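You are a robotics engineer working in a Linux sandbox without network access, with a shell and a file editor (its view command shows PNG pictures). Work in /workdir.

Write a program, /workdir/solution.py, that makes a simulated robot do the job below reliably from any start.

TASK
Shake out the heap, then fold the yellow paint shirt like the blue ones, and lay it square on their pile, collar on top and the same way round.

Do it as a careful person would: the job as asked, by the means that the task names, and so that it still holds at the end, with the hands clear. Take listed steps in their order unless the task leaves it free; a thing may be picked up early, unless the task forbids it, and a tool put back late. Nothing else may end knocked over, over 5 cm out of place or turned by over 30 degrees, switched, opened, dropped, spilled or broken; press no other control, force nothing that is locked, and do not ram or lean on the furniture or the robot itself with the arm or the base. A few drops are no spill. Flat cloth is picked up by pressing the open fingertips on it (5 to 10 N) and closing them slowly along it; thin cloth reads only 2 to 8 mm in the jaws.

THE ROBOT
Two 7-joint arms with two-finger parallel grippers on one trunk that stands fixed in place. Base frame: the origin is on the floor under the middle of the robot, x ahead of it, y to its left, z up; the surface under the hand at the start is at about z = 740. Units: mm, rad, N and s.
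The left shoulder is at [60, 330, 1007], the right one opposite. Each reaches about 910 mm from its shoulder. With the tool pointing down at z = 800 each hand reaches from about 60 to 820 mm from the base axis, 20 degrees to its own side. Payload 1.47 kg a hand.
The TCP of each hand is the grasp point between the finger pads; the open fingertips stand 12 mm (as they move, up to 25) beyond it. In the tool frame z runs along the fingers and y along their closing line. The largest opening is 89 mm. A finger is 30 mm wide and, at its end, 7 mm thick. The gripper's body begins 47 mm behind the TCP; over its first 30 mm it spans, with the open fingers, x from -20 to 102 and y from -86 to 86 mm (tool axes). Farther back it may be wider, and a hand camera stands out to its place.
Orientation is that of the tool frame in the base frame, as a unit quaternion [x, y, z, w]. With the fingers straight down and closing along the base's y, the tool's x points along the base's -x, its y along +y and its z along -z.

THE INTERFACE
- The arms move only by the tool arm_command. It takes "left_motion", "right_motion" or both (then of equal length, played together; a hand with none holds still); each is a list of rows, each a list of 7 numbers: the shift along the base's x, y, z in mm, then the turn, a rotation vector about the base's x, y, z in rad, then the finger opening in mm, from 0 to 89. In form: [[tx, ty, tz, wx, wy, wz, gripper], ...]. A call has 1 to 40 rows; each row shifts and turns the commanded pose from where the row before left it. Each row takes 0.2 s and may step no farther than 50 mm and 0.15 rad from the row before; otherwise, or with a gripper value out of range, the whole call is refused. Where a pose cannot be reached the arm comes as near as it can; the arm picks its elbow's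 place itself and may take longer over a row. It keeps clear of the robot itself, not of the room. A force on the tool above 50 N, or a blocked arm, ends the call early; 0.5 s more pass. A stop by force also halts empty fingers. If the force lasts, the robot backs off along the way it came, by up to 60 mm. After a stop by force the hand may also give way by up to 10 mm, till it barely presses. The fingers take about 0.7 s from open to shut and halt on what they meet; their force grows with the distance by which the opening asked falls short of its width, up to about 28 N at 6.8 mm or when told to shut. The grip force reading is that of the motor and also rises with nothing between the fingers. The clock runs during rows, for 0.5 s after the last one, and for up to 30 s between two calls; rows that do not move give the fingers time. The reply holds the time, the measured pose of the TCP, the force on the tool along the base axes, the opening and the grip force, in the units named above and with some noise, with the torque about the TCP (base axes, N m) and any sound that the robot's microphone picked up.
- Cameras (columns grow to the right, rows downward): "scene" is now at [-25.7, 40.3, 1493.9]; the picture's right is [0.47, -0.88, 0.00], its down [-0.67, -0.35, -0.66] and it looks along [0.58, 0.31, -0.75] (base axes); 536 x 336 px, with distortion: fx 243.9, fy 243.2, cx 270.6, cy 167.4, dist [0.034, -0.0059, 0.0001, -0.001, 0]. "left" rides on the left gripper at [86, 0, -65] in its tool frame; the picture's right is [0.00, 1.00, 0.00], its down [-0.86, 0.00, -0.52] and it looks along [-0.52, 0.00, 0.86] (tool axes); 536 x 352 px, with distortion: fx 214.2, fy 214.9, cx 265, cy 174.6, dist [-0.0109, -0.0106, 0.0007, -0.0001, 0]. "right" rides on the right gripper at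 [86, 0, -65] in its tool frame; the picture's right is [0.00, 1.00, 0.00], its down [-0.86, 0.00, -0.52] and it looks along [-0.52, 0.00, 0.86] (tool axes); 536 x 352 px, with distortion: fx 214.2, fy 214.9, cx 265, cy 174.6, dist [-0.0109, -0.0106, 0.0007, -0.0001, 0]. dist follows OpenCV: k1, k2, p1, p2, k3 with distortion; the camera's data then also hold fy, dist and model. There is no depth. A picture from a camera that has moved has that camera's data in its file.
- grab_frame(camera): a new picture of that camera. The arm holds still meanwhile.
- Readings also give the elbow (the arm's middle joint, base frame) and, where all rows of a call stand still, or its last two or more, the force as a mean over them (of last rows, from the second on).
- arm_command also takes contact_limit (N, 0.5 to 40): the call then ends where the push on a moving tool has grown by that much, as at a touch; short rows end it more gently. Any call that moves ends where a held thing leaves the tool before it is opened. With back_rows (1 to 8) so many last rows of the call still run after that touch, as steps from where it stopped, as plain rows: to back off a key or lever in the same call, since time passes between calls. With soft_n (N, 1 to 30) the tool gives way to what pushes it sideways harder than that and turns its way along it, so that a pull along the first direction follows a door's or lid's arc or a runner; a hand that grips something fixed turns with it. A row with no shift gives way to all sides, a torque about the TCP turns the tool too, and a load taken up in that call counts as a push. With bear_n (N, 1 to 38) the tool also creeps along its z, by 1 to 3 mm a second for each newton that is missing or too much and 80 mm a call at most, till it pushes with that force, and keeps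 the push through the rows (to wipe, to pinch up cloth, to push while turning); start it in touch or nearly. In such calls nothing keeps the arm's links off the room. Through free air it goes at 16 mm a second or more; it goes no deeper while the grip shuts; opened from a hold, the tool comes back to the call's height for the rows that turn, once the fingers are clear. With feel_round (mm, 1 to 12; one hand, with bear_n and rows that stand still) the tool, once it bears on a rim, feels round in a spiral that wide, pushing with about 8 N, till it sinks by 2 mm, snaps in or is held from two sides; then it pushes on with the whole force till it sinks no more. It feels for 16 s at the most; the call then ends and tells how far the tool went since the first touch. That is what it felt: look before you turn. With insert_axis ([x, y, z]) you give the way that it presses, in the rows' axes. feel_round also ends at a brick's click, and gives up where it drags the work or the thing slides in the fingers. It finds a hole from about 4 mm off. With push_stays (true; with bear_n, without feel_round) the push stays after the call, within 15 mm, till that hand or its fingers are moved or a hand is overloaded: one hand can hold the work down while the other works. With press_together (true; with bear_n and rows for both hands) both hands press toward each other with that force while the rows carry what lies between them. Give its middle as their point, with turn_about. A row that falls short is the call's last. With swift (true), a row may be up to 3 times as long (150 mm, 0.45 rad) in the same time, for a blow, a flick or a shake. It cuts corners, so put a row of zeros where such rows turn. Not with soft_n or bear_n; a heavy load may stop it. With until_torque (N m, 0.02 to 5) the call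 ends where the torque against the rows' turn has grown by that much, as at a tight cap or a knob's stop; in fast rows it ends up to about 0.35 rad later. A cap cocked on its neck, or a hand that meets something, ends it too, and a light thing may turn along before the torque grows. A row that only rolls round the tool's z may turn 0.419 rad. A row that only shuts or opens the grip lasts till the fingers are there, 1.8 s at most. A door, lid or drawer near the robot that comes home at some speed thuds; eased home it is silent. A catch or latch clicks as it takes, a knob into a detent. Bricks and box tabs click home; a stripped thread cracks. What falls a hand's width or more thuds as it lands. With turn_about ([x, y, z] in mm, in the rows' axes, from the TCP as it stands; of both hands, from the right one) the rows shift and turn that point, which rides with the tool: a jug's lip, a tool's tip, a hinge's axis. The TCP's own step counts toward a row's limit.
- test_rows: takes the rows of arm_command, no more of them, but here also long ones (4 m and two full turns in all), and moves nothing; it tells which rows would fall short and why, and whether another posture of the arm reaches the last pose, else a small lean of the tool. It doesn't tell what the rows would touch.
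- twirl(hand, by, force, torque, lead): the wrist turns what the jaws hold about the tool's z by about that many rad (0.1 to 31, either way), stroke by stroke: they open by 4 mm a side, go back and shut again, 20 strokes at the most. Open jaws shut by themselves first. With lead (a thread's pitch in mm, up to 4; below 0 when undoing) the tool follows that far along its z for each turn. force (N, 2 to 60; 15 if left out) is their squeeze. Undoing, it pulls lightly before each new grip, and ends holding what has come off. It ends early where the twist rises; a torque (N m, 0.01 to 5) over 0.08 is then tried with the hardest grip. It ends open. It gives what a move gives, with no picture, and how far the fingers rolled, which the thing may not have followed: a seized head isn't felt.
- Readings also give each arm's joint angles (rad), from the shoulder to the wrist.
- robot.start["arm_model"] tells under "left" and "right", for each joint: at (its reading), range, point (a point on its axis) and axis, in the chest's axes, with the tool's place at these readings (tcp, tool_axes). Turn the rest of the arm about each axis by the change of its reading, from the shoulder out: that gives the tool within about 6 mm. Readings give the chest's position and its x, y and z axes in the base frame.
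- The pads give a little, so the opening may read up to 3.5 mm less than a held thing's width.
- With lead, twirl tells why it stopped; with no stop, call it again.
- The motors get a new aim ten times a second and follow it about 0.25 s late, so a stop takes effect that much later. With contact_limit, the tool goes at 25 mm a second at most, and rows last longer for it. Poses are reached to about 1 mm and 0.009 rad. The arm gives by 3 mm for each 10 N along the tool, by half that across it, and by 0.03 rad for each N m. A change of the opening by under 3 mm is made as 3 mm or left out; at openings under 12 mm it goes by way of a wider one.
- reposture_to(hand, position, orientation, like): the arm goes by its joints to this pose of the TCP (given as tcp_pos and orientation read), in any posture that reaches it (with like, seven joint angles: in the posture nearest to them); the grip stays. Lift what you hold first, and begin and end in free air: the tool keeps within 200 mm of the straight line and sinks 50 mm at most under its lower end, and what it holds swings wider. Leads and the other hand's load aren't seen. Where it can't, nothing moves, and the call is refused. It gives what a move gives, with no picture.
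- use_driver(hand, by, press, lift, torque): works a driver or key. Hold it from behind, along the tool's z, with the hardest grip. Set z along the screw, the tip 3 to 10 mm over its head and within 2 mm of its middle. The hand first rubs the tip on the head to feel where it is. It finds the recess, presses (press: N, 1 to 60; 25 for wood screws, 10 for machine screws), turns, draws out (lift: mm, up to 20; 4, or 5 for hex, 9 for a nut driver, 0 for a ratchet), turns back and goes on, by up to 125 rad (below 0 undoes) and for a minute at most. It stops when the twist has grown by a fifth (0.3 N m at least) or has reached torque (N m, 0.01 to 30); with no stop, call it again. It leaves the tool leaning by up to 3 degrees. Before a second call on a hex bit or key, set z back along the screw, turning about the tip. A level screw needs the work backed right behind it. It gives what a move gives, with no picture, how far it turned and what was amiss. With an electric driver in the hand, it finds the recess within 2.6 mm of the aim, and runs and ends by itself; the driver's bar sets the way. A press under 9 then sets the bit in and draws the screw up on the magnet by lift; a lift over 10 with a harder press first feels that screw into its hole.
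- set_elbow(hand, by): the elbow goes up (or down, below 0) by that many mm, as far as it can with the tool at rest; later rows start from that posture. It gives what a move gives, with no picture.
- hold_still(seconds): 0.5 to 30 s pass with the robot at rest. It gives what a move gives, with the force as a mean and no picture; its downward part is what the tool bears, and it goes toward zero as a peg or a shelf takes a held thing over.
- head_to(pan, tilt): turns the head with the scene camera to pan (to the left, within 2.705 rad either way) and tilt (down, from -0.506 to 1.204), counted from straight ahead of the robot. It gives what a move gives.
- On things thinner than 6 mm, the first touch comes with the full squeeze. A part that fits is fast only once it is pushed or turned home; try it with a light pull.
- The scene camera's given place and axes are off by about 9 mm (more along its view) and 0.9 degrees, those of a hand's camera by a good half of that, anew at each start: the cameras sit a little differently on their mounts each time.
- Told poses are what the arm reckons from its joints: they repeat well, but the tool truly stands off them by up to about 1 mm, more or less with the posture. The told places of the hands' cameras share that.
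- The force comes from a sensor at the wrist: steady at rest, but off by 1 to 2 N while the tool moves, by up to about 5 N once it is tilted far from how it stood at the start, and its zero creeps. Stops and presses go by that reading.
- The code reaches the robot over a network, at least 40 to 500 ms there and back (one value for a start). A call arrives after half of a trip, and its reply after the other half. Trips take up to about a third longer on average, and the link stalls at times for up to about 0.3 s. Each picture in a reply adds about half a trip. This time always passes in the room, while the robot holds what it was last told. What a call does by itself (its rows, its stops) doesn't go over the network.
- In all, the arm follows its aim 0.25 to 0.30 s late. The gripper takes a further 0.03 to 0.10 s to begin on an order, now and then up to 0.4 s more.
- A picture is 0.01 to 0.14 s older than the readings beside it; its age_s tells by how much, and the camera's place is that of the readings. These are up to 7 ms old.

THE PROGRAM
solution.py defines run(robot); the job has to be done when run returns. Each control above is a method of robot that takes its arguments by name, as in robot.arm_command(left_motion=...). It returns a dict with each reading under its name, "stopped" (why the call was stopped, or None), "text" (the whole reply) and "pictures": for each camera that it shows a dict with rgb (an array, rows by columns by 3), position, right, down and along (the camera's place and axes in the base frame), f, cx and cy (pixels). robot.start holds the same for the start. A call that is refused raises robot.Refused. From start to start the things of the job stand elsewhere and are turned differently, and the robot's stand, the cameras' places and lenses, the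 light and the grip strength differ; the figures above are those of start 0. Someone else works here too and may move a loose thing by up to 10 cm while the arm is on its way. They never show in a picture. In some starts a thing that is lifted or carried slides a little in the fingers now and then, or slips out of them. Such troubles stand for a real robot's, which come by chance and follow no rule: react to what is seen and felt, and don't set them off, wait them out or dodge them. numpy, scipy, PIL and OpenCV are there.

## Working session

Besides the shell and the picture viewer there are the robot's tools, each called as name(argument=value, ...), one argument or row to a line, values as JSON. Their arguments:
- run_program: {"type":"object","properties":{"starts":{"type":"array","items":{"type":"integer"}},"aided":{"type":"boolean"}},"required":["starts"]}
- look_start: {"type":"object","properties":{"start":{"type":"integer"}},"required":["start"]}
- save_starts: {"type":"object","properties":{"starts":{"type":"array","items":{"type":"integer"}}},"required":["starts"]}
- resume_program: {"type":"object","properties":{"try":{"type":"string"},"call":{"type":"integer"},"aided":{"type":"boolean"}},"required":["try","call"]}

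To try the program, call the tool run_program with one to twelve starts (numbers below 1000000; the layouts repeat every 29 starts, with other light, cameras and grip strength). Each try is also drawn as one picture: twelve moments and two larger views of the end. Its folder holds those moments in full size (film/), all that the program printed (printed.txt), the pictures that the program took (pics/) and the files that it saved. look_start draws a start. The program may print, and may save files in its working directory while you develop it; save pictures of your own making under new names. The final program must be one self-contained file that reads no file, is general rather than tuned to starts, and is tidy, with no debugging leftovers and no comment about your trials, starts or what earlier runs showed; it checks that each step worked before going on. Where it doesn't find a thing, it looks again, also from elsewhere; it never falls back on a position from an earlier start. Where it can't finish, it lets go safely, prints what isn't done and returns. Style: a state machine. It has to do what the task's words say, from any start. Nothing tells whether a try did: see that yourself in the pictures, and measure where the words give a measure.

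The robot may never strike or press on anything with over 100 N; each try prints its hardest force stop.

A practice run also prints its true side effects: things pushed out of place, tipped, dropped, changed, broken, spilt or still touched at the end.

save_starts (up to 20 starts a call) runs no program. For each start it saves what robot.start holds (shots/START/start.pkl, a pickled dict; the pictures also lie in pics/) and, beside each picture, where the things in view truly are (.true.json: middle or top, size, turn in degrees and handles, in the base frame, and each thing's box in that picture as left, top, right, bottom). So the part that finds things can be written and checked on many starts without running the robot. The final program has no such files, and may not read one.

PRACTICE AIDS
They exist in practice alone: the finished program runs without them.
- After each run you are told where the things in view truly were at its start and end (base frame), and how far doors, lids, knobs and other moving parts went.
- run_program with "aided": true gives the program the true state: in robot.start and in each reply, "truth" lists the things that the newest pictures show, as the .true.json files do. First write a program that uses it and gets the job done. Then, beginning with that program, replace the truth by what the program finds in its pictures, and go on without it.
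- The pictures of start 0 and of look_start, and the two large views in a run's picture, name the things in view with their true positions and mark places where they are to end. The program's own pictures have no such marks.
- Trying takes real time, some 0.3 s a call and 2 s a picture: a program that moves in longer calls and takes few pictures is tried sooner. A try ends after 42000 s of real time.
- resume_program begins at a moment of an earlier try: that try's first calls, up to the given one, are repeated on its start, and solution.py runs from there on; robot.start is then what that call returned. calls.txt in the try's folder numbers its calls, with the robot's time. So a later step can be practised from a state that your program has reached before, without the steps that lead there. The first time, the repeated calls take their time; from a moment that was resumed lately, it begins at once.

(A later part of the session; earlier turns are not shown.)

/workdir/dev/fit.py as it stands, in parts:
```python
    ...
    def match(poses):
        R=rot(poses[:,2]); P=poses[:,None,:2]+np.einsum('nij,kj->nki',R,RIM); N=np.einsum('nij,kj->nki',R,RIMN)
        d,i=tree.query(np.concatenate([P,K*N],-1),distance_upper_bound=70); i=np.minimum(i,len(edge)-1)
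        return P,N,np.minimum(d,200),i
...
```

```bash
cd /workdir && python3 - <<'E'
import glob,re
n=0
for f in sorted(glob.glob('runs/00[78]_start*/detail.txt')):
    L=open(f).read().split('\n'); state=''
    for i,l in enumerate(L):
        if l.startswith('##  ') and len(l.split())==2: state=l.split()[1]
        if ' pinch ' in l and 'rows 9' in l:
            for k in (1,2):
                m=re.match(r'\s+([lr]) (\[.*?\]) F (\[.*?\]) w (\S+) (\S+)',L[i+k])
                if m:
                    n+=1
                    w,g=float(m[4]),float(m[5])
                    if w<1.6 or g<24:
                        nx=[re.match(r'\s+'+m[1]+r' (\[.*?\]) F (\[.*?\]) w (\S+) (\S+)',x) for x in L[i+k+1:i+k+7]]
                        nx=[(x[3],x[4]) for x in nx if x][:1]
                        print(f.split('/')[1],l.split()[0],state,m[1],m[2],m[3],w,g,'next',nx)
print(n)
E
grep -A4 '^\[33\]' runs/008_start17/detail.txt | grep own;  grep -A4 '^\[37\]' runs/008_start17/detail.txt | grep own; grep -A4 '^\[41\]' runs/008_start17/detail.txt | grep own
```

```text
007_start0 [10] lay_by_ends r [314.1, 286.4, 766.8] [-0.7, -0.1, 7.4] 5.1 6.8 next [('5.1', '6.3')]
007_start0 [17] lay_by_side l [307.2, 199.3, 771.0] [0.0, 0.1, 0.2] 46.4 0.5 next [('3.8', '27.9')]
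007_start0 [17] lay_by_side r [572.1, 255.1, 775.1] [0.3, -0.5, 0.3] 47.4 0.1 next [('5.1', '3.3')]
007_start0 [26] lay_by_ends r [319.1, 237.9, 768.5] [1.0, 0.1, 6.2] 7.7 9.9 next [('7.0', '9.0')]
007_start0 [34] lay_by_side l [517.2, 546.7, 768.2] [1.4, 0.3, 6.3] 6.1 4.3 next [('5.8', '3.4')]
007_start0 [34] lay_by_side r [470.4, 247.0, 767.1] [0.9, -0.3, 6.5] 2.6 11.1 next [('2.6', '10.9')]
007_start0 [42] fold_far_side r [500.2, 234.9, 769.3] [1.5, -0.2, 5.9] 2.6 12.1 next [('1.9', '10.8')]
007_start1 [10] lay_by_ends l [456.9, 710.3, 765.3] [-0.3, -1.4, 7.6] 6.8 5.3 next [('6.8', '5.8')]
007_start1 [10] lay_by_ends r [257.7, 352.0, 768.9] [-0.2, 1.3, 5.8] 6.8 17.4 next [('6.5', '16.2')]
007_start1 [26] lay_by_side l [592.3, 557.5, 767.1] [1.2, 0.5, 6.9] 5.2 3.0 next [('3.6', '27.6')]
007_start1 [39] fold_in_half l [382.0, 257.4, 766.3] [1.1, -0.6, 7.1] 2.3 11.5 next [('2.3', '11.0')]
007_start11 [4] shake_out l [632.6, 290.4, 766.9] [0.1, -0.1, 5.4] 5.3 6.2 next [('4.8', '5.5')]
007_start11 [10] lay_by_ends l [567.3, 639.1, 766.6] [-0.9, 0.6, 7.7] 6.0 7.6 next [('4.8', '27.6')]
007_start11 [10] lay_by_ends r [376.4, 250.8, 767.5] [0.2, 0.7, 6.9] 5.6 3.6 next [('4.1', '27.7')]
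007_start11 [18] lay_by_side r [373.3, 176.8, 767.9] [-0.2, -1.0, 8.8] 3.6 6.7 next [('3.2', '5.7')]
007_start11 [60] stack l [455.8, 545.3, 772.2] [-0.4, 1.8, 5.8] 0.0 22.7 next [('88.7', '0.0')]
007_start13 [10] lay_by_ends l [510.8, 672.1, 764.4] [0.8, 0.2, 6.8] 6.0 7.5 next [('4.8', '28.5')]
007_start13 [10] lay_by_ends r [308.1, 294.8, 767.3] [-0.1, 0.8, 6.9] 5.6 5.6 next [('5.2', '5.4')]
007_start13 [26] lay_by_side l [598.9, 493.1, 766.6] [1.7, -0.4, 6.4] 5.2 3.6 next [('3.2', '28.2')]
007_start13 [26] lay_by_side r [444.8, 283.2, 768.9] [0.8, -0.9, 7.4] 4.8 19.4 next [('4.8', '27.5')]
007_start13 [34] lay_by_side l [586.1, 423.7, 766.7] [2.2, -0.9, 5.8] 4.0 3.7 next [('4.0', '2.9')]
007_start13 [42] lay_by_ends l [462.0, 596.7, 766.1] [1.2, -0.7, 7.0] 5.2 5.8 next [('4.8', '4.7')]
007_start13 [42] lay_by_ends r [309.8, 234.2, 769.2] [-0.5, -0.6, 6.7] 6.0 3.1 next [('3.2', '27.9')]
007_start14 [4] shake_out l [473.1, 499.2, 766.9] [-0.1, -0.4, 7.3] 6.1 5.9 next [('6.1', '6.5')]
007_start14 [10] lay_by_ends l [504.3, 737.7, 764.8] [-0.3, -0.2, 7.2] 6.7 5.0 next [('6.7', '4.5')]
007_start14 [18] lay_by_ends l [384.7, 732.6, 764.8] [-0.7, -0.7, 8.3] 6.1 4.6 next [('5.6', '3.8')]
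007_start14 [18] lay_by_ends r [294.2, 285.0, 764.9] [-0.7, 0.7, 5.7] 5.1 3.9 next [('5.1', '4.4')]
007_start14 [26] lay_by_ends r [305.7, 284.5, 764.6] [1.0, 2.0, 4.9] 5.6 4.1 next [('5.1', '4.6')]
007_start14 [34] lay_by_ends l [402.0, 729.6, 764.6] [0.3, -0.2, 0.3] 34.7 0.0 next []
007_start14 [34] lay_by_ends r [301.5, 291.9, 764.6] [-0.3, -0.3, 0.4] 33.9 0.0 next []
007_start14 [38] lay_by_ends r [301.9, 292.0, 764.7] [0.2, 1.1, 5.8] 5.1 4.5 next [('5.1', '3.9')]
007_start17 [4] shake_out l [533.6, 340.1, 767.2] [-1.2, 0.3, 7.2] 6.1 4.1 next [('5.8', '3.8')]
007_start17 [10] lay_by_ends l [455.1, 723.0, 766.9] [0.8, -0.1, 5.9] 7.2 5.3 next [('7.2', '4.7')]
007_start17 [10] lay_by_ends r [385.8, 313.5, 767.6] [-1.4, 0.8, 7.2] 5.0 4.8 next [('5.0', '4.4')]
007_start17 [17] lay_by_side l [265.0, 251.4, 770.9] [-0.2, -0.1, 0.5] 45.7 0.3 next [('5.0', '4.3')]
007_start17 [17] lay_by_side r [539.7, 299.2, 775.7] [-0.3, 0.2, 0.3] 46.1 0.1 next [('3.6', '6.6')]
007_start17 [26] lay_by_side l [588.1, 564.3, 769.4] [1.4, 0.2, 6.2] 4.3 2.5 next [('2.9', '28.2')]
007_start24 [10] lay_by_ends l [446.6, 506.4, 766.9] [0.7, -0.4, 6.8] 6.1 13.2 next [('5.0', '26.7')]
007_start24 [10] lay_by_ends r [262.8, 169.0, 766.6] [0.0, -0.3, 7.6] 6.8 21.5 next [('6.8', '21.9')]
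007_start24 [18] lay_by_ends r [252.4, 54.5, 766.8] [1.0, 1.6, 5.3] 7.6 6.5 next [('7.2', '5.7')]
007_start24 [26] lay_by_ends l [328.2, 449.0, 766.7] [-0.2, 0.5, 6.9] 6.8 4.3 next [('6.8', '4.2')]
007_start24 [26] lay_by_ends r [248.2, 45.1, 766.4] [0.4, 0.8, 6.6] 6.8 9.9 next [('6.5', '9.6')]
007_start24 [34] lay_by_ends l [328.7, 456.2, 766.4] [0.5, 0.9, 6.2] 6.5 6.4 next [('6.5', '6.5')]
007_start24 [34] lay_by_ends r [242.6, 51.9, 766.2] [1.1, 0.6, 6.9] 6.1 20.0 next [('6.1', '20.1')]
007_start24 [42] lay_by_ends l [330.2, 456.1, 765.2] [-1.5, -0.9, 6.8] 6.1 8.0 next [('6.1', '8.4')]
007_start24 [42] lay_by_ends r [248.3, 48.4, 765.3] [-0.7, -1.3, 6.4] 7.6 5.1 next [('7.2', '4.1')]
007_start3 [10] lay_by_ends r [374.4, 289.6, 767.2] [-0.1, -0.1, 7.0] 5.1 2.8 next [('3.5', '27.7')]
007_start3 [18] lay_by_ends r [356.5, 215.2, 765.0] [1.4, -2.1, 7.4] 6.4 5.4 next [('6.1', '4.2')]
007_start3 [25] lay_by_side l [354.6, 225.4, 771.2] [0.1, -0.3, 0.1] 46.4 0.0 next [('3.5', '27.9')]
007_start3 [25] lay_by_side r [622.1, 259.5, 774.6] [-0.2, 0.0, -0.5] 47.2 0.1 next [('4.8', '4.6')]
007_start3 [42] lay_by_side l [637.5, 476.5, 769.1] [1.1, 0.3, 6.1] 5.1 4.1 next [('4.8', '3.4')]
007_start4 [4] shake_out l [424.4, 507.0, 767.1] [-1.2, -0.6, 6.9] 6.4 4.8 next [('6.0', '4.3')]
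007_start4 [10] lay_by_ends l [448.6, 646.9, 764.9] [-2.1, -0.3, 7.4] 6.0 3.5 next [('6.0', '3.0')]
007_start4 [34] lay_by_side l [597.0, 494.2, 770.2] [1.7, -0.5, 6.8] 5.2 2.5 next [('2.8', '25.1')]
007_start4 [42] fold_far_side l [594.1, 486.5, 766.8] [1.5, -0.7, 5.8] 3.2 11.0 next [('3.2', '11.4')]
007_start6 [4] shake_out l [541.3, 237.4, 769.2] [0.1, 0.2, 7.9] 8.1 9.6 next [('7.8', '8.3')]
007_start6 [10] lay_by_ends l [463.3, 552.0, 766.6] [0.7, -0.1, 6.0] 6.8 6.0 next [('6.8', '5.1')]
007_start6 [10] lay_by_ends r [304.1, 241.4, 770.2] [-0.8, 0.5, 6.5] 8.1 10.2 next [('7.1', '7.7')]
007_start6 [18] lay_by_ends l [333.0, 480.7, 765.3] [-1.6, -0.7, 6.8] 6.8 8.6 next [('6.8', '8.2')]
007_start6 [18] lay_by_ends r [263.0, 90.3, 767.2] [-0.8, 0.4, 6.0] 8.1 15.1 next [('8.1', '14.6')]
007_start6 [26] lay_by_ends l [340.3, 490.4, 765.2] [-1.7, -1.1, 6.2] 7.1 8.5 next [('7.1', '8.7')]
007_start6 [26] lay_by_ends r [253.3, 87.4, 764.7] [-0.5, -1.2, 6.6] 5.9 3.1 next [('5.9', '2.4')]
007_start6 [34] lay_by_ends l [579.4, 457.5, 767.5] [0.4, -0.8, 7.5] 5.9 2.5 next [('3.7', '25.9')]
007_start6 [34] lay_by_ends r [269.5, 99.6, 766.0] [-0.8, 0.3, 7.0] 5.9 7.8 next [('4.7', '25.5')]
007_start6 [42] lay_by_ends l [354.2, 569.8, 765.1] [-2.1, 0.5, 5.9] 5.3 2.6 next [('5.3', '3.0')]
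007_start7 [10] lay_by_ends r [388.6, 304.8, 766.8] [-1.5, -0.9, 7.7] 6.4 3.4 next [('3.7', '27.9')]
007_start7 [18] lay_by_ends r [268.6, 261.7, 764.7] [-2.8, -1.1, 7.3] 6.4 6.0 next [('6.4', '6.9')]
007_start7 [26] lay_by_ends l [373.6, 686.4, 766.5] [-1.1, -0.7, 7.1] 6.4 3.2 next [('4.4', '27.5')]
007_start7 [26] lay_by_ends r [277.0, 251.0, 764.7] [0.1, 0.1, 6.0] 6.4 6.8 next [('6.4', '6.2')]
007_start7 [34] lay_by_ends l [367.1, 683.8, 765.1] [-1.1, -1.6, 7.4] 6.4 3.8 next [('6.4', '4.1')]
007_start7 [34] lay_by_ends r [275.1, 252.5, 764.9] [-1.1, -0.6, 6.8] 6.4 5.8 next [('6.4', '5.7')]
007_start7 [42] lay_by_ends l [371.4, 682.8, 765.0] [-1.1, 0.2, 5.7] 6.4 4.6 next [('6.4', '4.9')]
007_start7 [42] lay_by_ends r [274.1, 255.1, 764.8] [-1.5, -0.9, 7.9] 6.4 4.2 next [('6.4', '3.9')]
007_start9 [4] shake_out l [576.3, 447.9, 767.2] [0.2, 0.2, 6.3] 6.5 4.1 next [('6.5', '3.8')]
007_start9 [10] lay_by_ends r [422.8, 191.0, 766.9] [-1.4, -0.4, 7.0] 4.8 4.9 next [('4.8', '5.1')]
007_start9 [17] lay_by_side l [408.7, 130.0, 769.6] [0.0, 0.3, 0.3] 45.6 0.0 next [('3.2', '28.2')]
007_start9 [17] lay_by_side r [672.9, 181.6, 774.5] [0.1, 0.0, 0.3] 46.7 0.1 next [('2.9', '27.6')]
007_start9 [44] stack l [494.3, 498.7, 771.3] [0.3, 0.9, 7.3] 3.6 9.6 next [('3.2', '9.5')]
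008_start0 [4] shake_out l [579.4, 344.4, 767.2] [-1.6, -0.4, 7.2] 6.4 4.6 next [('6.4', '4.6')]
008_start0 [10] lay_by_ends l [499.3, 686.7, 764.7] [-1.8, 0.1, 6.9] 6.4 3.2 next [('4.5', '27.3')]
008_start0 [17] lay_by_side l [298.6, 203.1, 771.5] [0.1, -0.1, 0.1] 45.4 0.1 next [('3.2', '27.9')]
008_start0 [17] lay_by_side r [581.3, 220.5, 775.9] [0.1, -0.9, 0.9] 46.7 0.0 next [('2.9', '27.7')]
008_start0 [25] lay_by_ends l [315.2, 555.1, 770.3] [-0.1, 0.0, 0.2] 46.4 0.1 next [('8.0', '14.2')]
008_start0 [25] lay_by_ends r [511.0, 242.0, 772.6] [0.6, 0.1, 0.3] 46.7 0.1 next [('4.8', '5.4')]
008_start0 [26] lay_by_ends l [317.2, 556.4, 769.0] [0.5, -0.7, 6.4] 8.0 14.2 next [('7.7', '13.2')]
008_start0 [26] lay_by_ends r [511.6, 244.6, 767.8] [-1.5, -0.9, 7.0] 4.8 5.4 next [('4.5', '3.4')]
008_start0 [34] lay_by_side r [325.1, 229.8, 768.1] [1.2, -0.6, 7.1] 6.1 3.3 next [('3.5', '27.8')]
008_start0 [42] fold_far_side l [595.1, 467.5, 767.2] [1.4, -0.3, 5.7] 4.5 17.5 next [('4.5', '17.9')]
008_start0 [52] turn_parcel l [384.6, 402.7, 770.1] [0.1, -2.2, 7.1] 6.1 20.5 next [('5.1', '18.2')]
008_start0 [57] stack l [408.7, 423.4, 769.9] [0.4, 0.0, 6.6] 6.4 8.7 next [('6.1', '7.5')]
008_start1 [4] shake_out l [425.0, 452.6, 767.3] [-0.5, -1.1, 7.7] 5.9 6.8 next [('5.9', '7.2')]
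008_start1 [17] lay_by_side l [259.6, 227.6, 771.3] [-0.1, -0.1, 0.1] 45.5 0.1 next [('4.3', '7.4')]
008_start1 [17] lay_by_side r [543.2, 273.9, 775.6] [0.2, 0.0, -0.3] 46.8 0.1 next [('2.9', '28.3')]
008_start1 [18] lay_by_side l [266.2, 246.3, 768.9] [0.6, -1.3, 6.2] 4.3 7.4 next [('4.3', '6.8')]
008_start1 [26] lay_by_side l [607.0, 525.2, 767.7] [1.3, 0.0, 7.6] 4.0 10.7 next [('4.0', '10.4')]
008_start1 [39] fold_in_half l [444.4, 250.6, 770.7] [-0.1, -1.5, 7.0] 5.9 5.1 next [('3.2', '28.1')]
008_start1 [39] fold_in_half r [318.1, 255.0, 771.6] [0.8, -2.0, 6.8] 7.6 6.9 next [('3.6', '28.3')]
008_start1 [49] stack l [403.9, 483.7, 772.9] [-0.9, 1.4, 5.6] 5.6 12.4 next [('4.9', '28.5')]
008_start1 [49] stack r [377.8, 335.7, 771.4] [-0.3, 0.4, 5.3] 5.2 14.0 next [('4.0', '27.4')]
008_start11 [4] shake_out l [633.2, 290.5, 766.8] [-0.1, 0.0, 5.5] 5.6 4.4 next [('5.3', '3.8')]
008_start11 [10] lay_by_ends l [562.1, 639.0, 765.3] [-0.6, 1.0, 7.0] 4.8 6.8 next [('5.3', '6.9')]
008_start11 [10] lay_by_ends r [367.8, 250.2, 768.1] [-1.3, 0.4, 7.1] 7.1 4.4 next [('6.8', '2.8')]
008_start11 [18] lay_by_side l [645.2, 192.5, 766.9] [1.0, -1.0, 7.5] 3.2 7.0 next [('3.2', '7.2')]
008_start11 [25] lay_by_ends l [360.0, 519.2, 770.4] [0.5, 0.3, 0.8] 46.4 0.1 next [('3.6', '27.9')]
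008_start11 [25] lay_by_ends r [595.5, 217.3, 772.2] [-0.2, -0.3, -1.2] 44.4 0.0 next [('5.6', '4.5')]
008_start11 [26] lay_by_ends r [603.4, 219.8, 770.3] [-0.3, 1.3, 7.5] 5.6 4.5 next [('5.3', '3.8')]
008_start11 [34] lay_by_side r [362.1, 209.0, 768.1] [0.7, -0.9, 7.5] 4.1 13.7 next [('3.6', '27.8')]
008_start11 [52] turn_parcel l [446.1, 213.3, 769.4] [0.0, -1.0, 6.7] 6.0 14.1 next [('4.8', '28.6')]
008_start11 [57] stack l [510.4, 401.2, 772.4] [0.1, 0.9, 3.8] 6.8 20.3 next [('6.5', '19.5')]
008_start11 [57] stack r [450.9, 258.4, 772.7] [-1.0, 0.1, 3.9] 6.8 8.0 next [('6.0', '5.5')]
008_start13 [18] lay_by_side l [547.9, 283.3, 766.4] [1.0, -1.5, 5.8] 4.4 3.1 next [('2.8', '28.4')]
008_start13 [18] lay_by_side r [313.7, 217.2, 771.2] [1.0, -1.9, 7.8] 6.4 4.4 next [('3.6', '27.8')]
008_start13 [26] lay_by_side r [386.2, 223.5, 767.4] [1.2, -0.2, 7.2] 3.6 5.2 next [('3.6', '4.3')]
008_start13 [39] fold_in_half l [450.8, 216.6, 771.4] [0.8, -1.7, 6.7] 6.8 7.8 next [('5.6', '4.0')]
008_start13 [44] stack l [461.5, 259.8, 773.3] [0.7, -1.3, 5.3] 6.0 22.0 next [('5.6', '20.4')]
008_start13 [44] stack r [320.8, 265.5, 773.8] [0.0, -1.6, 6.0] 8.4 19.6 next [('7.6', '17.9')]
008_start14 [4] shake_out l [472.8, 498.9, 767.1] [0.6, -0.4, 5.0] 6.4 5.3 next [('6.1', '5.0')]
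008_start14 [10] lay_by_ends l [501.0, 738.6, 764.9] [-0.4, 0.1, 7.5] 6.4 5.9 next [('6.4', '6.2')]
008_start14 [10] lay_by_ends r [340.5, 341.2, 767.2] [0.1, 0.4, 7.4] 5.6 3.0 next [('5.6', '3.4')]
008_start14 [18] lay_by_side r [585.9, 287.5, 770.8] [-1.2, -0.7, 7.3] 4.8 19.9 next [('4.0', '27.9')]
008_start14 [44] stack l [436.0, 302.9, 770.1] [0.1, -1.0, 8.3] 6.1 9.3 next [('4.0', '28.4')]
008_start17 [4] shake_out l [532.6, 340.3, 767.3] [-0.8, 0.4, 6.9] 6.1 5.6 next [('6.1', '4.9')]
008_start17 [10] lay_by_ends l [457.0, 732.8, 765.2] [-0.7, 1.2, 6.0] 6.1 3.6 next [('6.1', '3.0')]
008_start17 [10] lay_by_ends r [371.3, 321.1, 768.0] [-1.8, 0.8, 7.1] 7.2 4.9 next [('6.8', '3.6')]
008_start17 [18] lay_by_side l [248.2, 266.5, 766.9] [-0.6, -1.3, 6.6] 5.8 2.7 next [('3.2', '27.5')]
008_start17 [34] fold_far_side r [530.3, 276.1, 771.4] [0.8, -0.2, 7.2] 0.0 22.4 next []
008_start17 [38] fold_far_side r [526.8, 275.9, 770.8] [1.3, -0.4, 6.0] 0.4 27.9 next []
008_start17 [42] fold_far_side r [521.9, 276.5, 771.1] [0.8, -0.5, 7.0] 1.4 27.8 next [('1.1', '27.7')]
008_start17 [52] stack r [323.1, 282.9, 771.5] [-0.3, -1.1, 6.1] 5.0 3.8 next [('3.6', '28.2')]
008_start24 [10] lay_by_ends l [448.0, 617.6, 766.7] [0.1, -0.2, 7.2] 6.1 11.1 next [('6.1', '11.2')]
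008_start24 [10] lay_by_ends r [368.4, 211.2, 767.1] [0.9, 1.1, 5.9] 7.2 5.6 next [('6.8', '4.8')]
008_start24 [18] lay_by_ends l [341.7, 589.4, 765.1] [-2.2, -1.3, 8.4] 6.8 5.0 next [('6.8', '5.2')]
008_start24 [18] lay_by_ends r [248.9, 153.5, 766.6] [1.0, 0.9, 5.4] 6.8 7.0 next [('6.8', '5.9')]
008_start24 [26] lay_by_ends l [349.9, 595.7, 767.0] [0.8, -0.2, 5.9] 5.0 5.2 next [('5.0', '5.1')]
008_start24 [26] lay_by_ends r [248.2, 155.9, 766.3] [0.6, 0.9, 7.1] 6.5 5.4 next [('6.5', '5.0')]
008_start3 [10] lay_by_ends l [549.9, 678.6, 765.1] [0.8, -1.3, 7.4] 6.1 8.5 next [('6.1', '7.8')]
008_start3 [17] lay_by_side l [346.8, 205.3, 770.9] [-0.2, -0.3, 0.0] 45.6 0.1 next [('4.5', '2.8')]
008_start3 [17] lay_by_side r [636.0, 191.2, 775.5] [-0.3, 0.1, 0.3] 46.7 0.0 next [('2.9', '27.9')]
008_start3 [18] lay_by_side l [357.4, 223.3, 768.9] [-0.8, -1.5, 6.9] 4.5 2.8 next [('2.4', '27.8')]
008_start3 [26] lay_by_ends l [520.8, 587.7, 766.9] [0.9, -0.7, 7.0] 5.6 3.4 next [('3.5', '28.3')]
008_start3 [26] lay_by_ends r [374.4, 248.2, 769.3] [0.1, -0.1, 6.5] 7.2 3.5 next [('3.5', '27.7')]
008_start3 [47] fold_in_half r [370.8, 226.3, 771.6] [-0.5, -1.8, 6.7] 6.7 7.1 next [('5.6', '3.6')]
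008_start3 [52] stack l [493.8, 255.7, 773.3] [-0.4, -2.5, 7.4] 6.7 19.0 next [('5.1', '28.0')]
008_start3 [52] stack r [352.4, 259.2, 774.2] [0.4, -1.4, 6.4] 7.2 20.1 next [('6.7', '18.9')]
008_start4 [4] shake_out l [423.3, 506.8, 766.9] [-1.1, -0.5, 7.0] 6.0 5.9 next [('6.0', '6.0')]
008_start4 [10] lay_by_ends l [447.6, 649.1, 764.7] [-1.2, 0.5, 5.9] 6.4 4.0 next [('6.4', '4.0')]
008_start4 [18] lay_by_side r [253.2, 193.9, 769.0] [1.1, -1.5, 7.2] 2.8 8.8 next [('2.8', '7.9')]
008_start4 [26] lay_by_side r [440.6, 174.6, 767.3] [1.7, -0.1, 6.1] 5.6 3.6 next [('3.2', '25.2')]
008_start4 [39] fold_in_half l [391.8, 557.6, 766.8] [-0.3, 0.7, 6.5] 2.4 9.6 next [('2.4', '9.2')]
008_start4 [44] stack l [455.7, 208.5, 770.1] [0.6, -1.2, 6.3] 6.9 13.6 next [('6.4', '12.9')]
008_start6 [18] lay_by_side r [257.7, 163.3, 768.2] [0.4, -1.3, 7.2] 0.0 20.6 next []
008_start6 [30] lay_by_side r [472.7, 164.7, 766.7] [1.6, 0.1, 6.3] 2.5 12.3 next [('2.5', '11.7')]
008_start6 [37] lay_by_ends l [304.1, 516.0, 770.9] [-0.3, -0.6, 0.1] 45.9 0.5 next [('7.8', '5.4')]
008_start6 [37] lay_by_ends r [540.3, 197.5, 771.9] [0.2, -0.3, 0.1] 46.5 0.0 next [('4.3', '2.9')]
008_start6 [38] lay_by_ends l [305.4, 516.8, 769.5] [-0.7, -0.9, 6.7] 7.8 5.4 next [('4.7', '25.9')]
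008_start6 [38] lay_by_ends r [540.9, 199.6, 766.9] [-1.3, -0.6, 7.6] 4.3 2.9 next [('3.1', '25.1')]
008_start7 [10] lay_by_ends r [411.4, 346.4, 769.3] [-0.9, -0.3, 7.9] 6.4 4.6 next [('3.9', '28.3')]
008_start7 [39] fold_in_half l [468.0, 268.3, 770.5] [0.0, -1.8, 6.2] 5.3 3.6 next [('3.7', '27.6')]
008_start7 [44] stack l [463.5, 298.5, 772.4] [0.2, -2.0, 6.5] 6.0 20.5 next [('5.5', '19.2')]
008_start7 [44] stack r [312.2, 295.9, 774.3] [-0.6, -2.0, 7.6] 8.1 19.5 next [('6.9', '15.5')]
008_start9 [10] lay_by_ends r [407.3, 246.1, 767.0] [-1.1, -0.3, 7.2] 4.8 5.6 next [('4.4', '4.3')]
008_start9 [26] lay_by_side l [710.2, 415.1, 769.0] [1.4, -0.1, 5.4] 5.5 3.3 next [('3.6', '27.7')]
008_start9 [49] stack l [514.9, 392.0, 769.9] [-0.5, 0.8, 6.4] 2.1 2.4 next [('0.8', '0.1')]
008_start9 [49] stack r [483.3, 244.9, 771.5] [-0.5, 0.0, 3.3] 2.5 6.8 next [('2.5', '6.4')]
307
      own [[541, 256, 748], [346, 256, 750], [401, 614, 755], [631, 563, 748]] neck [397.0, 660.0, 742.0] open 0.75 top 767.0
      own [[534, 256, 742], [351, 257, 749], [404, 614, 755], [634, 561, 745]] neck [400.0, 661.0, 742.0] open 0.75 top 767.0
      own [[530, 256, 745], [351, 258, 749], [409, 615, 755], [637, 560, 745]] neck [405.0, 661.0, 742.0] open 0.74 top 767.0
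```

```bash
cd /workdir && grep -n -A22 'def pinch' dev/exp3.py | cut -c1-170; grep -n -A16 'def pinch' dev/lib.py | cut -c1-170; sed -n 5,8p runs/008_start0/calls.txt | cut -c1-900
```

```text
30:    def pinch(s,G,thick=4):
31-        b=s.b; W=b.W
32-        G={h:W(h,base=g,dp=[0,0,thick+5]) for h,g in G.items()}
33-        b.go('above',{h:W(h,base=g,dp=[0,0,90]) for h,g in G.items()},{h:W(h,base=g,dp=[0,0,20]) for h,g in G.items()},{**G,'n':1},swift=True,step=110,turn=.4)
34-        style=s.v%3
35-        steps=[[0],[.66,.36,0],[.5,0]][style]
36-        b.go('pinch',{**{h:W(h) for h in G},'n':3},*[{h:W(h,g=G[h][6]*f) for h in G} for f in steps],{h:W(h,g=0) for h in G},bear_n=7)
37-        for h in G: b.s[h][3:6]=G[h][3:6]
38-    def holds(s,h): return s.b.r[h+'_width']>0.8
39-    def shake(s,up):
40-        dn={h:s.b.W(h,base=w,dp=[0,0,-100]) for h,w in up.items()}
41-        return [up,up,dn,dn,up,up,dn,dn,up,up]
42-    def trail(s,c,tail_to_right=True):
43-        b=s.b; W=b.W
44-        s.pinch({L:grasp_pose(L,c[0]+20*c[1],ang(c[1])+np.pi/2)})
45-        P0=np.array([s.x0+130,s.yP+75]) if tail_to_right else np.array([min(s.x0+420,640),s.yC-200])
46-        up={L:W(L,[*P0+[40,20],1350],spin=D(10),lean=[D(40),0] if tail_to_right else None)}
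47-        b.go('lift shake',{L:W(L,dp=[0,0,120])},*s.shake(up),swift=True,step=120,turn=.3)
48-        if not s.holds(L): print('   LOST'); return
49-        b.pic('scene')
50-        hang=500 if s.fake else 1350-min(p[2] for p in b.shirt()['own_corners'])
51-        end=P0+(hang-30)*unit(D(75)) if tail_to_right else np.array([s.x0+70,s.yP+110])
52-        b.go('lay',{L:W(L,[*P0,T+hang],lean=[D(25),0] if tail_to_right else None)},{L:W(L,[*(P0+end)/2,T+hang/2+15])},{L:W(L,[*end,785])},swift=True,step=65)
5 17.9 s arm_command
6 21.3 s arm_command
7 24.4 s arm_command
8 24.6 s grab_frame
```

```bash
cd /workdir && ls runs/006_start0 | head -20; grep -h -A2 'pinch\|close' runs/006_start0/printed.txt | head -24 | cut -c1-170
```

```text
calls.txt
film
film.png
log.json
pics
printed.txt
solution.py
top_01.png
top_02.png
top_03.png
top_04.png
top_05.png
top_06.png
top_07.png
top_08.png
top_09.png
top_10.png
[4] pinch real 178 clock 11.6 stop 
      l [580.1, 338.2, 766.7] err 5.4 F [0.4, 0.0, 6.2] w 6.7 3.0 q [-0.26, 0.48, 0.24, 2.04, -0.19, 0.63, -1.38]
      r [400.0, 20.3, 1020.2] err 0.4 F [0.0, -0.3, -0.2] w 89.0 0.0 q [0.74, 0.03, 0.06, 1.85, -0.0, 1.26, -0.25]
--
[11] pinch real 634 clock 33.0 stop 
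      l [501.4, 673.0, 767.8] err 4.4 F [0.1, -2.0, 7.7] w 6.1 9.9 q [-0.74, 0.57, 0.09, 1.88, -0.07, 0.69, -0.51]
      r [399.7, 19.7, 1019.7] err 0.5 F [0.0, 0.3, -0.2] w 89.0 0.0 q [0.72, 0.03, 0.08, 1.85, -0.0, 1.25, -0.25]
--
[18] pinch real 903 clock 48.9 stop 
      l [488.8, 681.6, 764.6] err 7.5 F [-2.1, 0.6, 6.7] w 5.8 28.0 q [-0.88, 0.58, 0.21, 1.89, -0.18, 0.7, 0.46]
      r [399.6, 20.2, 1019.1] err 1.0 F [0.1, -0.2, 0.0] w 89.0 0.0 q [0.7, 0.04, 0.1, 1.85, -0.0, 1.26, -0.24]
--
[25] pinch real 1265 clock 66.5 stop 
      l [495.1, 672.7, 766.2] err 5.8 F [-0.8, -1.4, 6.5] w 5.1 28.7 q [-0.89, 0.57, 0.24, 1.89, -0.22, 0.7, -0.18]
      r [422.6, 254.9, 766.1] err 6.2 F [-0.7, 0.2, 7.0] w 4.5 27.8 q [0.88, 1.02, 0.24, 1.09, -0.23, 1.04, -0.74]
--
[34] pinch real 1675 clock 87.1 stop 
      l [566.2, 270.8, 766.6] err 5.9 F [-0.7, 0.0, 6.5] w 4.5 18.1 q [-0.44, 0.52, 0.57, 2.07, -0.45, 0.66, -0.51]
      r [285.3, 202.1, 764.1] err 7.9 F [-1.3, -2.3, 6.4] w 4.5 27.9 q [0.96, 0.64, 0.24, 1.77, -0.21, 0.75, 0.13]
--
[43] pinch real 2170 clock 112.8 stop 
      l [657.8, 369.5, 766.5] err 5.8 F [0.6, -0.7, 6.3] w 3.5 28.1 q [-0.45, 0.74, 0.46, 1.67, -0.42, 0.82, -0.2]
      r [402.5, 261.4, 766.5] err 5.8 F [0.4, 0.0, 6.1] w 3.8 4.2 q [0.89, 1.0, 0.25, 1.13, -0.24, 1.03, -0.5]
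--
```

```bash
cd /workdir && python3 - <<'E'
import glob,re,collections
for f in sorted(glob.glob('runs/006_start*/printed.txt')):
    L=open(f).read().split('\n'); out=[]; t0=0
    for i,l in enumerate(L):
        m=re.match(r'\[\d+\] (\S+).* clock ([\d.]+)',l)
        if m:
            if m[1]=='pinch':
                for k in (1,2):
                    x=re.search(r'w (\S+) (\S+) q',L[i+k])
                    if x and float(x[1])<20: out.append(f'{x[1]}/{x[2]}')
                dur=float(m[2])-t0
            t0=float(m[2])
    print(f.split('/')[1],L[0][:30],'dur %.1f'%dur,' '.join(out))
E
grep -n 's.v *=' dev/exp3.py | cut -c1-200
```

```text
006_start0 start 0 variant 0 dur 2.6 6.7/3.0 6.1/9.9 5.8/28.0 5.1/28.7 4.5/27.8 4.5/18.1 4.5/27.9 3.5/28.1 3.8/4.2 3.5/27.7 6.4/4.8 3.2/28.3 3.8/8.3 1.6/28.2
006_start1 start 1 variant 1 dur 8.0 6.5/5.6 6.8/24.6 5.9/6.0 6.8/24.6 4.3/27.9 7.2/8.5 4.3/27.7 6.8/11.0 4.3/28.5
006_start11 start 11 variant 8 dur 2.7 4.8/7.5 0.0/21.9 0.0/23.0 0.0/20.7 0.0/22.6 0.0/21.7 0.0/23.4 0.0/22.9 0.0/22.7 0.0/21.8 0.0/22.2 0.0/22.6 0.0/21.1 0.0/22.8 0.0/22.8 0.0/22.2 0.0/21.9 0.0/22.5 0.0/23.0 0.0/22.5 0.0/22.1 0.0/20.6 0.0/20.3 0.0/22.8 0.0/23.0 0.0/20.4 0.0/21.9 0.0/20.5 0.0/22.8 0.0/20.1 0.0/20.4 0.0/21.4 0.0/21.6 0.0/21.7 0.0/22.3 0.0/21.9 0.0/20.4
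006_start13 start 13 variant 9 dur 2.9 5.2/16.7 0.0/22.8 0.0/21.0 0.0/21.5 0.0/21.9 0.0/23.0 0.0/22.1 4.0/28.4 4.4/17.4 6.4/6.0 4.4/27.7 5.6/3.0 4.4/27.6 5.2/27.8
006_start17 start 17 variant 10 dur 2.7 3.6/25.8 4.0/27.9 0.0/22.8 0.0/22.4 0.0/20.3 0.0/20.8 0.0/22.5 0.0/20.7 0.0/20.0 4.7/28.3 0.0/21.5 5.0/5.8 0.0/20.6 5.8/4.6 17.3/0.0 0.0/22.2 0.0/19.6 0.0/22.5 0.0/21.1 0.0/22.9 0.0/23.2 0.0/22.9 0.0/23.0
006_start2 start 2 variant 2 dur 7.5 4.8/27.7 0.0/21.6 0.0/20.8 0.0/22.9 0.0/22.2 0.0/23.3 4.4/5.2 4.8/7.2 4.4/28.2 4.8/28.3 4.4/27.8 6.4/10.9 6.0/16.3 5.2/27.9 6.8/12.8
006_start24 start 24 variant 11 dur 3.9 4.7/26.8 0.0/19.5 3.2/11.5 0.0/20.3 0.0/21.4 6.1/15.7 6.5/8.0 4.7/6.8 4.0/5.0 4.3/5.9 4.7/27.0 4.7/26.4
006_start3 start 3 variant 3 dur 2.6 4.8/27.6 6.4/7.2 5.1/17.6 6.1/15.0 6.7/3.5 4.5/26.0 4.8/28.2 4.5/28.4 4.8/27.3 4.0/27.7 4.0/27.4 4.0/28.2 7.2/22.4
006_start4 start 4 variant 4 dur 9.6 6.9/3.7 5.2/15.9 6.9/5.4 3.6/24.3 5.2/25.0 3.6/25.4 6.0/4.8 7.6/8.6 6.0/3.0 6.0/7.6 4.1/22.7
006_start6 start 6 variant 5 dur 6.9 4.3/25.6 4.7/25.6 4.7/26.5 6.5/13.8 5.3/25.6 5.9/6.6 5.3/26.2 4.3/25.5 4.7/25.8 5.3/4.7 4.7/25.8
006_start7 start 7 variant 6 dur 2.2 3.9/16.7 5.3/27.6 4.4/27.9 0.0/22.4 0.0/21.0 0.0/23.0 0.0/21.4 0.0/21.8 0.0/21.5 0.0/22.9 0.0/20.1 0.0/21.3 0.0/20.3 0.0/22.7 0.0/22.3 0.0/20.3 0.0/22.6 0.0/19.0 0.0/21.7 0.0/19.9 0.0/22.7 0.0/22.4 0.0/21.6 0.0/20.8 0.0/22.3
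006_start9 start 9 variant 7 dur 8.2 6.5/5.1 6.8/3.7 6.8/3.5 7.6/6.5 5.1/6.5 6.8/6.1 6.1/3.4 6.8/7.0 4.0/27.7 6.8/3.9
21:        s.k=0; s.v=ORDER.index(s.id) if s.id in ORDER else 0
```

```bash
cd /workdir
python3 - <<'E'
import glob,re,numpy as np,json
for f in sorted(glob.glob('runs/008_start*/detail.txt')):
    txt=open(f).read()
    for blk in txt.split('##  lay_by_side')[1:]:
        blk=blk.split('##  lay_by')[0].split('##  fold')[0]
        sp=re.search(r'span ([\d.]+)',blk)
        if not sp: continue
        hu=re.findall(r'\] hold_up .*rows (\d+) ?(.*)\n\s+l (\[.*?\]) F (\[.*?\]).*\n\s+r (\[.*?\]) F (\[.*?\])',blk)
        d0=np.linalg.norm(np.subtract(json.loads(hu[0][2]),json.loads(hu[0][4])))
        own=re.findall(r'own (\[\[.*?\]\])',blk[sp.end():] )
        pre=re.findall(r'own (\[\[.*?\]\])',blk[:sp.start()])
        o=np.array(json.loads(own[0])); Lp,Rp=np.array(json.loads(hu[1][2])),np.array(json.loads(hu[1][4]))
        h=np.argmin(np.linalg.norm(o[:2]-Rp,axis=1)); s=2+np.argmin(np.linalg.norm(o[2:]-Lp,axis=1))
        sh=re.search(r'shares (\[.*?\]) near (\[.*?\])\n## <(\d+)> score (\S+) area (\d+) print (\d+)',blk)
        print(f.split('/')[1][9:],sh[3],'span %.0f'%float(sp[1]),'stop' if hu[1][1] else 'free','F',hu[1][3],'H%d S%d'%(h,s),'HS %.0f'%np.linalg.norm(o[h]-o[s]),'dH %.0f dS %.0f'%(np.linalg.norm(o[h]-Rp),np.linalg.norm(o[s]-Lp)),re.sub(r'\s+',' ',sh[1]),re.sub(r'\s+',' ',sh[2]),sh[5],sh[6])
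E
```

```text
0 3 span 344 stop F [-0.7, -0.6, -0.5] H1 S2 HS 254 dH 448 dS 542 [0. 0.7 0.83 0.84] [ 82. 91. 94. 97. 103.] 98324 3392
0 5 span 316 stop F [-0.4, 0.0, -0.9] H0 S3 HS 299 dH 452 dS 544 [0.89 0.91 1. 0.95] [ 72. 78. 86. 96. 101.] 100728 0
1 3 span 348 stop F [-0.7, -1.4, -0.8] H1 S2 HS 281 dH 443 dS 534 [1. 1. 0.79 0.53] [82. 89. 92. 98. 96.] 99072 2632
1 4 span 331 stop F [-0.6, -1.7, -0.8] H0 S3 HS 313 dH 443 dS 539 [1. 1. 1. 1.] [87. 86. 85. 90. 99.] 105280 0
11 3 span 337 stop F [-0.9, -1.8, -1.1] H1 S2 HS 221 dH 445 dS 545 [0.16 0.17 0. 0.84] [ 54. 117. 182. 245. 204.] 93948 2308
11 5 span 330 stop F [-0.7, -1.8, -0.8] H0 S3 HS 324 dH 438 dS 539 [1. 1. 1. 1.] [77. 85. 84. 92. 96.] 104288 0
13 3 span 319 stop F [0.5, -1.9, -1.4] H1 S2 HS 330 dH 479 dS 541 [0. 0.26 1. 1. ] [ 5. 61. 75. 85. 99.] 87144 2796
13 4 span 330 stop F [0.4, -1.4, -1.8] H0 S3 HS 332 dH 448 dS 538 [1. 1. 1. 1.] [ 79. 86. 91. 97. 102.] 108420 0
14 3 span 338 stop F [-0.4, -1.6, -0.8] H1 S2 HS 271 dH 444 dS 543 [0.74 0.83 0.75 1. ] [ 59. 77. 85. 98. 105.] 99536 4060
14 4 span 326 stop F [-0.4, -2.1, -1.2] H0 S3 HS 307 dH 439 dS 540 [1. 1. 1. 1.] [76. 79. 81. 88. 95.] 103716 0
17 3 span 311 stop F [-0.8, -2.2, -1.2] H1 S2 HS 319 dH 445 dS 535 [1. 1. 0.92 0. ] [ 94. 89. 84. 69. -129.] 86404 0
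17 4 span 348 free F [-0.4, -1.3, -0.3] H0 S3 HS 322 dH 434 dS 533 [1. 1. 1. 1.] [ 96. 99. 97. 102. 108.] 111468 0
24 5 span 333 stop F [-0.3, -0.9, -0.9] H1 S2 HS 298 dH 475 dS 549 [0. 0.26 0.75 0.74] [28. 80. 76. 76. 84.] 83744 2924
3 3 span 343 stop F [-0.8, -1.0, -2.0] H1 S2 HS 209 dH 447 dS 541 [0. 0.48 0.83 0.68] [ 64. 78. 86. 96. 102.] 91368 3252
3 5 span 327 stop F [-0.9, -1.6, -2.4] H0 S3 HS 326 dH 447 dS 538 [1. 1. 1. 1.] [72. 82. 85. 87. 91.] 101708 0
4 3 span 333 stop F [-0.6, -1.6, -0.5] H1 S2 HS 340 dH 464 dS 541 [0.89 1. 1. 0.95] [ 62. 75. 87. 103. 112.] 100736 3176
4 4 span 349 free F [-0.3, -1.8, -0.5] H0 S3 HS 306 dH 451 dS 544 [1. 1. 1. 1.] [ 91. 98. 100. 107. 115.] 111404 0
6 4 span 322 stop F [0.5, -2.7, 0.0] H1 S2 HS 284 dH 461 dS 541 [0.95 1. 0.75 0.11] [ 66. 76. 76. 113. 114.] 94536 2624
6 5 span 331 stop F [0.6, -2.3, -0.3] H0 S3 HS 229 dH 440 dS 548 [0. 0.65 0.62 1. ] [ 91. 97. 97. 100. 108.] 98392 0
7 3 span 344 stop F [-0.3, -1.6, -1.1] H1 S2 HS 337 dH 448 dS 541 [0.89 1. 1. 0.21] [ 54. 65. 70. 103. 117.] 94792 3012
7 4 span 351 free F [-0.4, -1.6, -0.4] H0 S3 HS 314 dH 444 dS 540 [1. 1. 0.92 1. ] [ 96. 97. 98. 100. 107.] 110804 0
9 3 span 347 free F [-0.2, -0.6, -0.8] H1 S2 HS 272 dH 445 dS 536 [1. 1. 0.67 1. ] [102. 109. 114. 120. 125.] 111268 4828
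9 4 span 312 stop F [-0.3, -1.8, -1.0] H0 S3 HS 315 dH 440 dS 535 [1. 1. 1. 1.] [ 88. 89. 88. 90. 102.] 106220 0
```

```bash
cd /workdir && cat > dev/sides.py <<'E'
import glob,re,numpy as np,json,sys
from scipy.spatial.transform import Rotation
for f in sorted(glob.glob(f'/workdir/runs/{sys.argv[1]}_start*/detail.txt')):
    txt=open(f).read()
    for blk in txt.split('##  lay_by_side')[1:]:
        blk=blk.split('##  lay_by')[0].split('##  fold')[0]
        sp=re.search(r'span ([\d.]+)',blk)
        sh=re.search(r'shares (\[.*?\]) near (\[.*?\])\n## <(\d+)> score (\S+) area (\d+) print (\d+)',blk)
        if not sp or not sh or (len(sys.argv)<3 and int(sh[6])>400): continue
        hu=re.findall(r'\] hold_up .*rows (\d+) ?(.*)\n\s+l (\[.*?\]) F (\[.*?\]).*\n\s+r (\[.*?\]) F (\[.*?\])',blk)
        pre=re.findall(r'own (\[\[.*?\]\]) neck (\[.*?\])',blk[:sp.start()])
        o=np.array(json.loads(pre[-1][0])); Lp,Rp=np.array(json.loads(hu[1][2])),np.array(json.loads(hu[1][4]))
        h=np.argmin(np.linalg.norm(o[:2]-Rp,axis=1)); s=2+np.argmin(np.linalg.norm(o[2:]-Lp,axis=1))
        o0=np.array(json.loads(pre[0][0])); pin=re.search(r'\] pinch .*\n\s+l (\[.*?\]).*\n\s+r (\[.*?\])',blk)
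        print(f.split('/')[3][9:],sh[3],'span %.0f'%float(sp[1]),'stop' if hu[1][1] else 'free','HS %.0f'%np.linalg.norm(o[h]-o[s]),'L-S',(np.array(json.loads(pin[1]))-o0[s])[:2].round(),'R-H',(np.array(json.loads(pin[2]))-o0[h])[:2].round(),'low',(o[1-h]-o[h]).tolist(),re.sub(r'\s+',' ',sh[1]),re.sub(r'\s+',' ',sh[2]),sh[5])
E
python3 dev/sides.py 008; python3 - <<'E'
import cv2,glob,numpy as np
ims=[]
for s,k in((6,2),(17,2),(13,2),(7,2),(1,2),(4,2)):
    f=sorted(glob.glob(f'/workdir/runs/008_start{s}/scene_*.png'))[k]
    im=cv2.imread(f)[0:200,150:400]; ims.append(cv2.resize(im,None,fx=2.4,fy=2.4,interpolation=cv2.INTER_CUBIC))
cv2.imwrite('/workdir/dev/v.png',np.vstack([np.hstack(ims[:3]),np.hstack(ims[3:])]))
E
```

```text
0 5 span 316 stop HS 362 L-S [-6.  3.] R-H [37. 25.] low [-35, 42, -198] [0.89 0.91 1. 0.95] [ 72. 78. 86. 96. 101.] 100728
1 4 span 331 stop HS 355 L-S [ 7. -2.] R-H [-1. 24.] low [17, 38, -293] [1. 1. 1. 1.] [87. 86. 85. 90. 99.] 105280
11 5 span 330 stop HS 363 L-S [-9.  6.] R-H [28.  4.] low [-7, 15, -251] [1. 1. 1. 1.] [77. 85. 84. 92. 96.] 104288
13 4 span 330 stop HS 365 L-S [-3. -3.] R-H [ 3. 31.] low [24, 9, -260] [1. 1. 1. 1.] [ 79. 86. 91. 97. 102.] 108420
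14 4 span 326 stop HS 360 L-S [-1. -5.] R-H [-5. 18.] low [28, 37, -275] [1. 1. 1. 1.] [76. 79. 81. 88. 95.] 103716
17 3 span 311 stop HS 275 L-S [-35.  22.] R-H [-1. -3.] low [-12, 58, -275] [1. 1. 0.92 0. ] [ 94. 89. 84. 69. -129.] 86404
17 4 span 348 free HS 371 L-S [-0. -3.] R-H [ 2. 15.] low [40, 43, -298] [1. 1. 1. 1.] [ 96. 99. 97. 102. 108.] 111468
3 5 span 327 stop HS 350 L-S [15.  2.] R-H [21. 26.] low [-2, 54, -271] [1. 1. 1. 1.] [72. 82. 85. 87. 91.] 101708
4 4 span 349 free HS 370 L-S [-1. -6.] R-H [ 4. 22.] low [6, 19, -285] [1. 1. 1. 1.] [ 91. 98. 100. 107. 115.] 111404
6 5 span 331 stop HS 356 L-S [20. -6.] R-H [10. 23.] low [2, 51, -290] [0. 0.65 0.62 1. ] [ 91. 97. 97. 100. 108.] 98392
7 4 span 351 free HS 374 L-S [ -3. -16.] R-H [ 7. 19.] low [-5, 32, -299] [1. 1. 0.92 1. ] [ 96. 97. 98. 100. 107.] 110804
9 4 span 312 stop HS 333 L-S [21. -6.] R-H [ 1. 12.] low [16, 54, -284] [1. 1. 1. 1.] [ 88. 89. 88. 90. 102.] 106220
```

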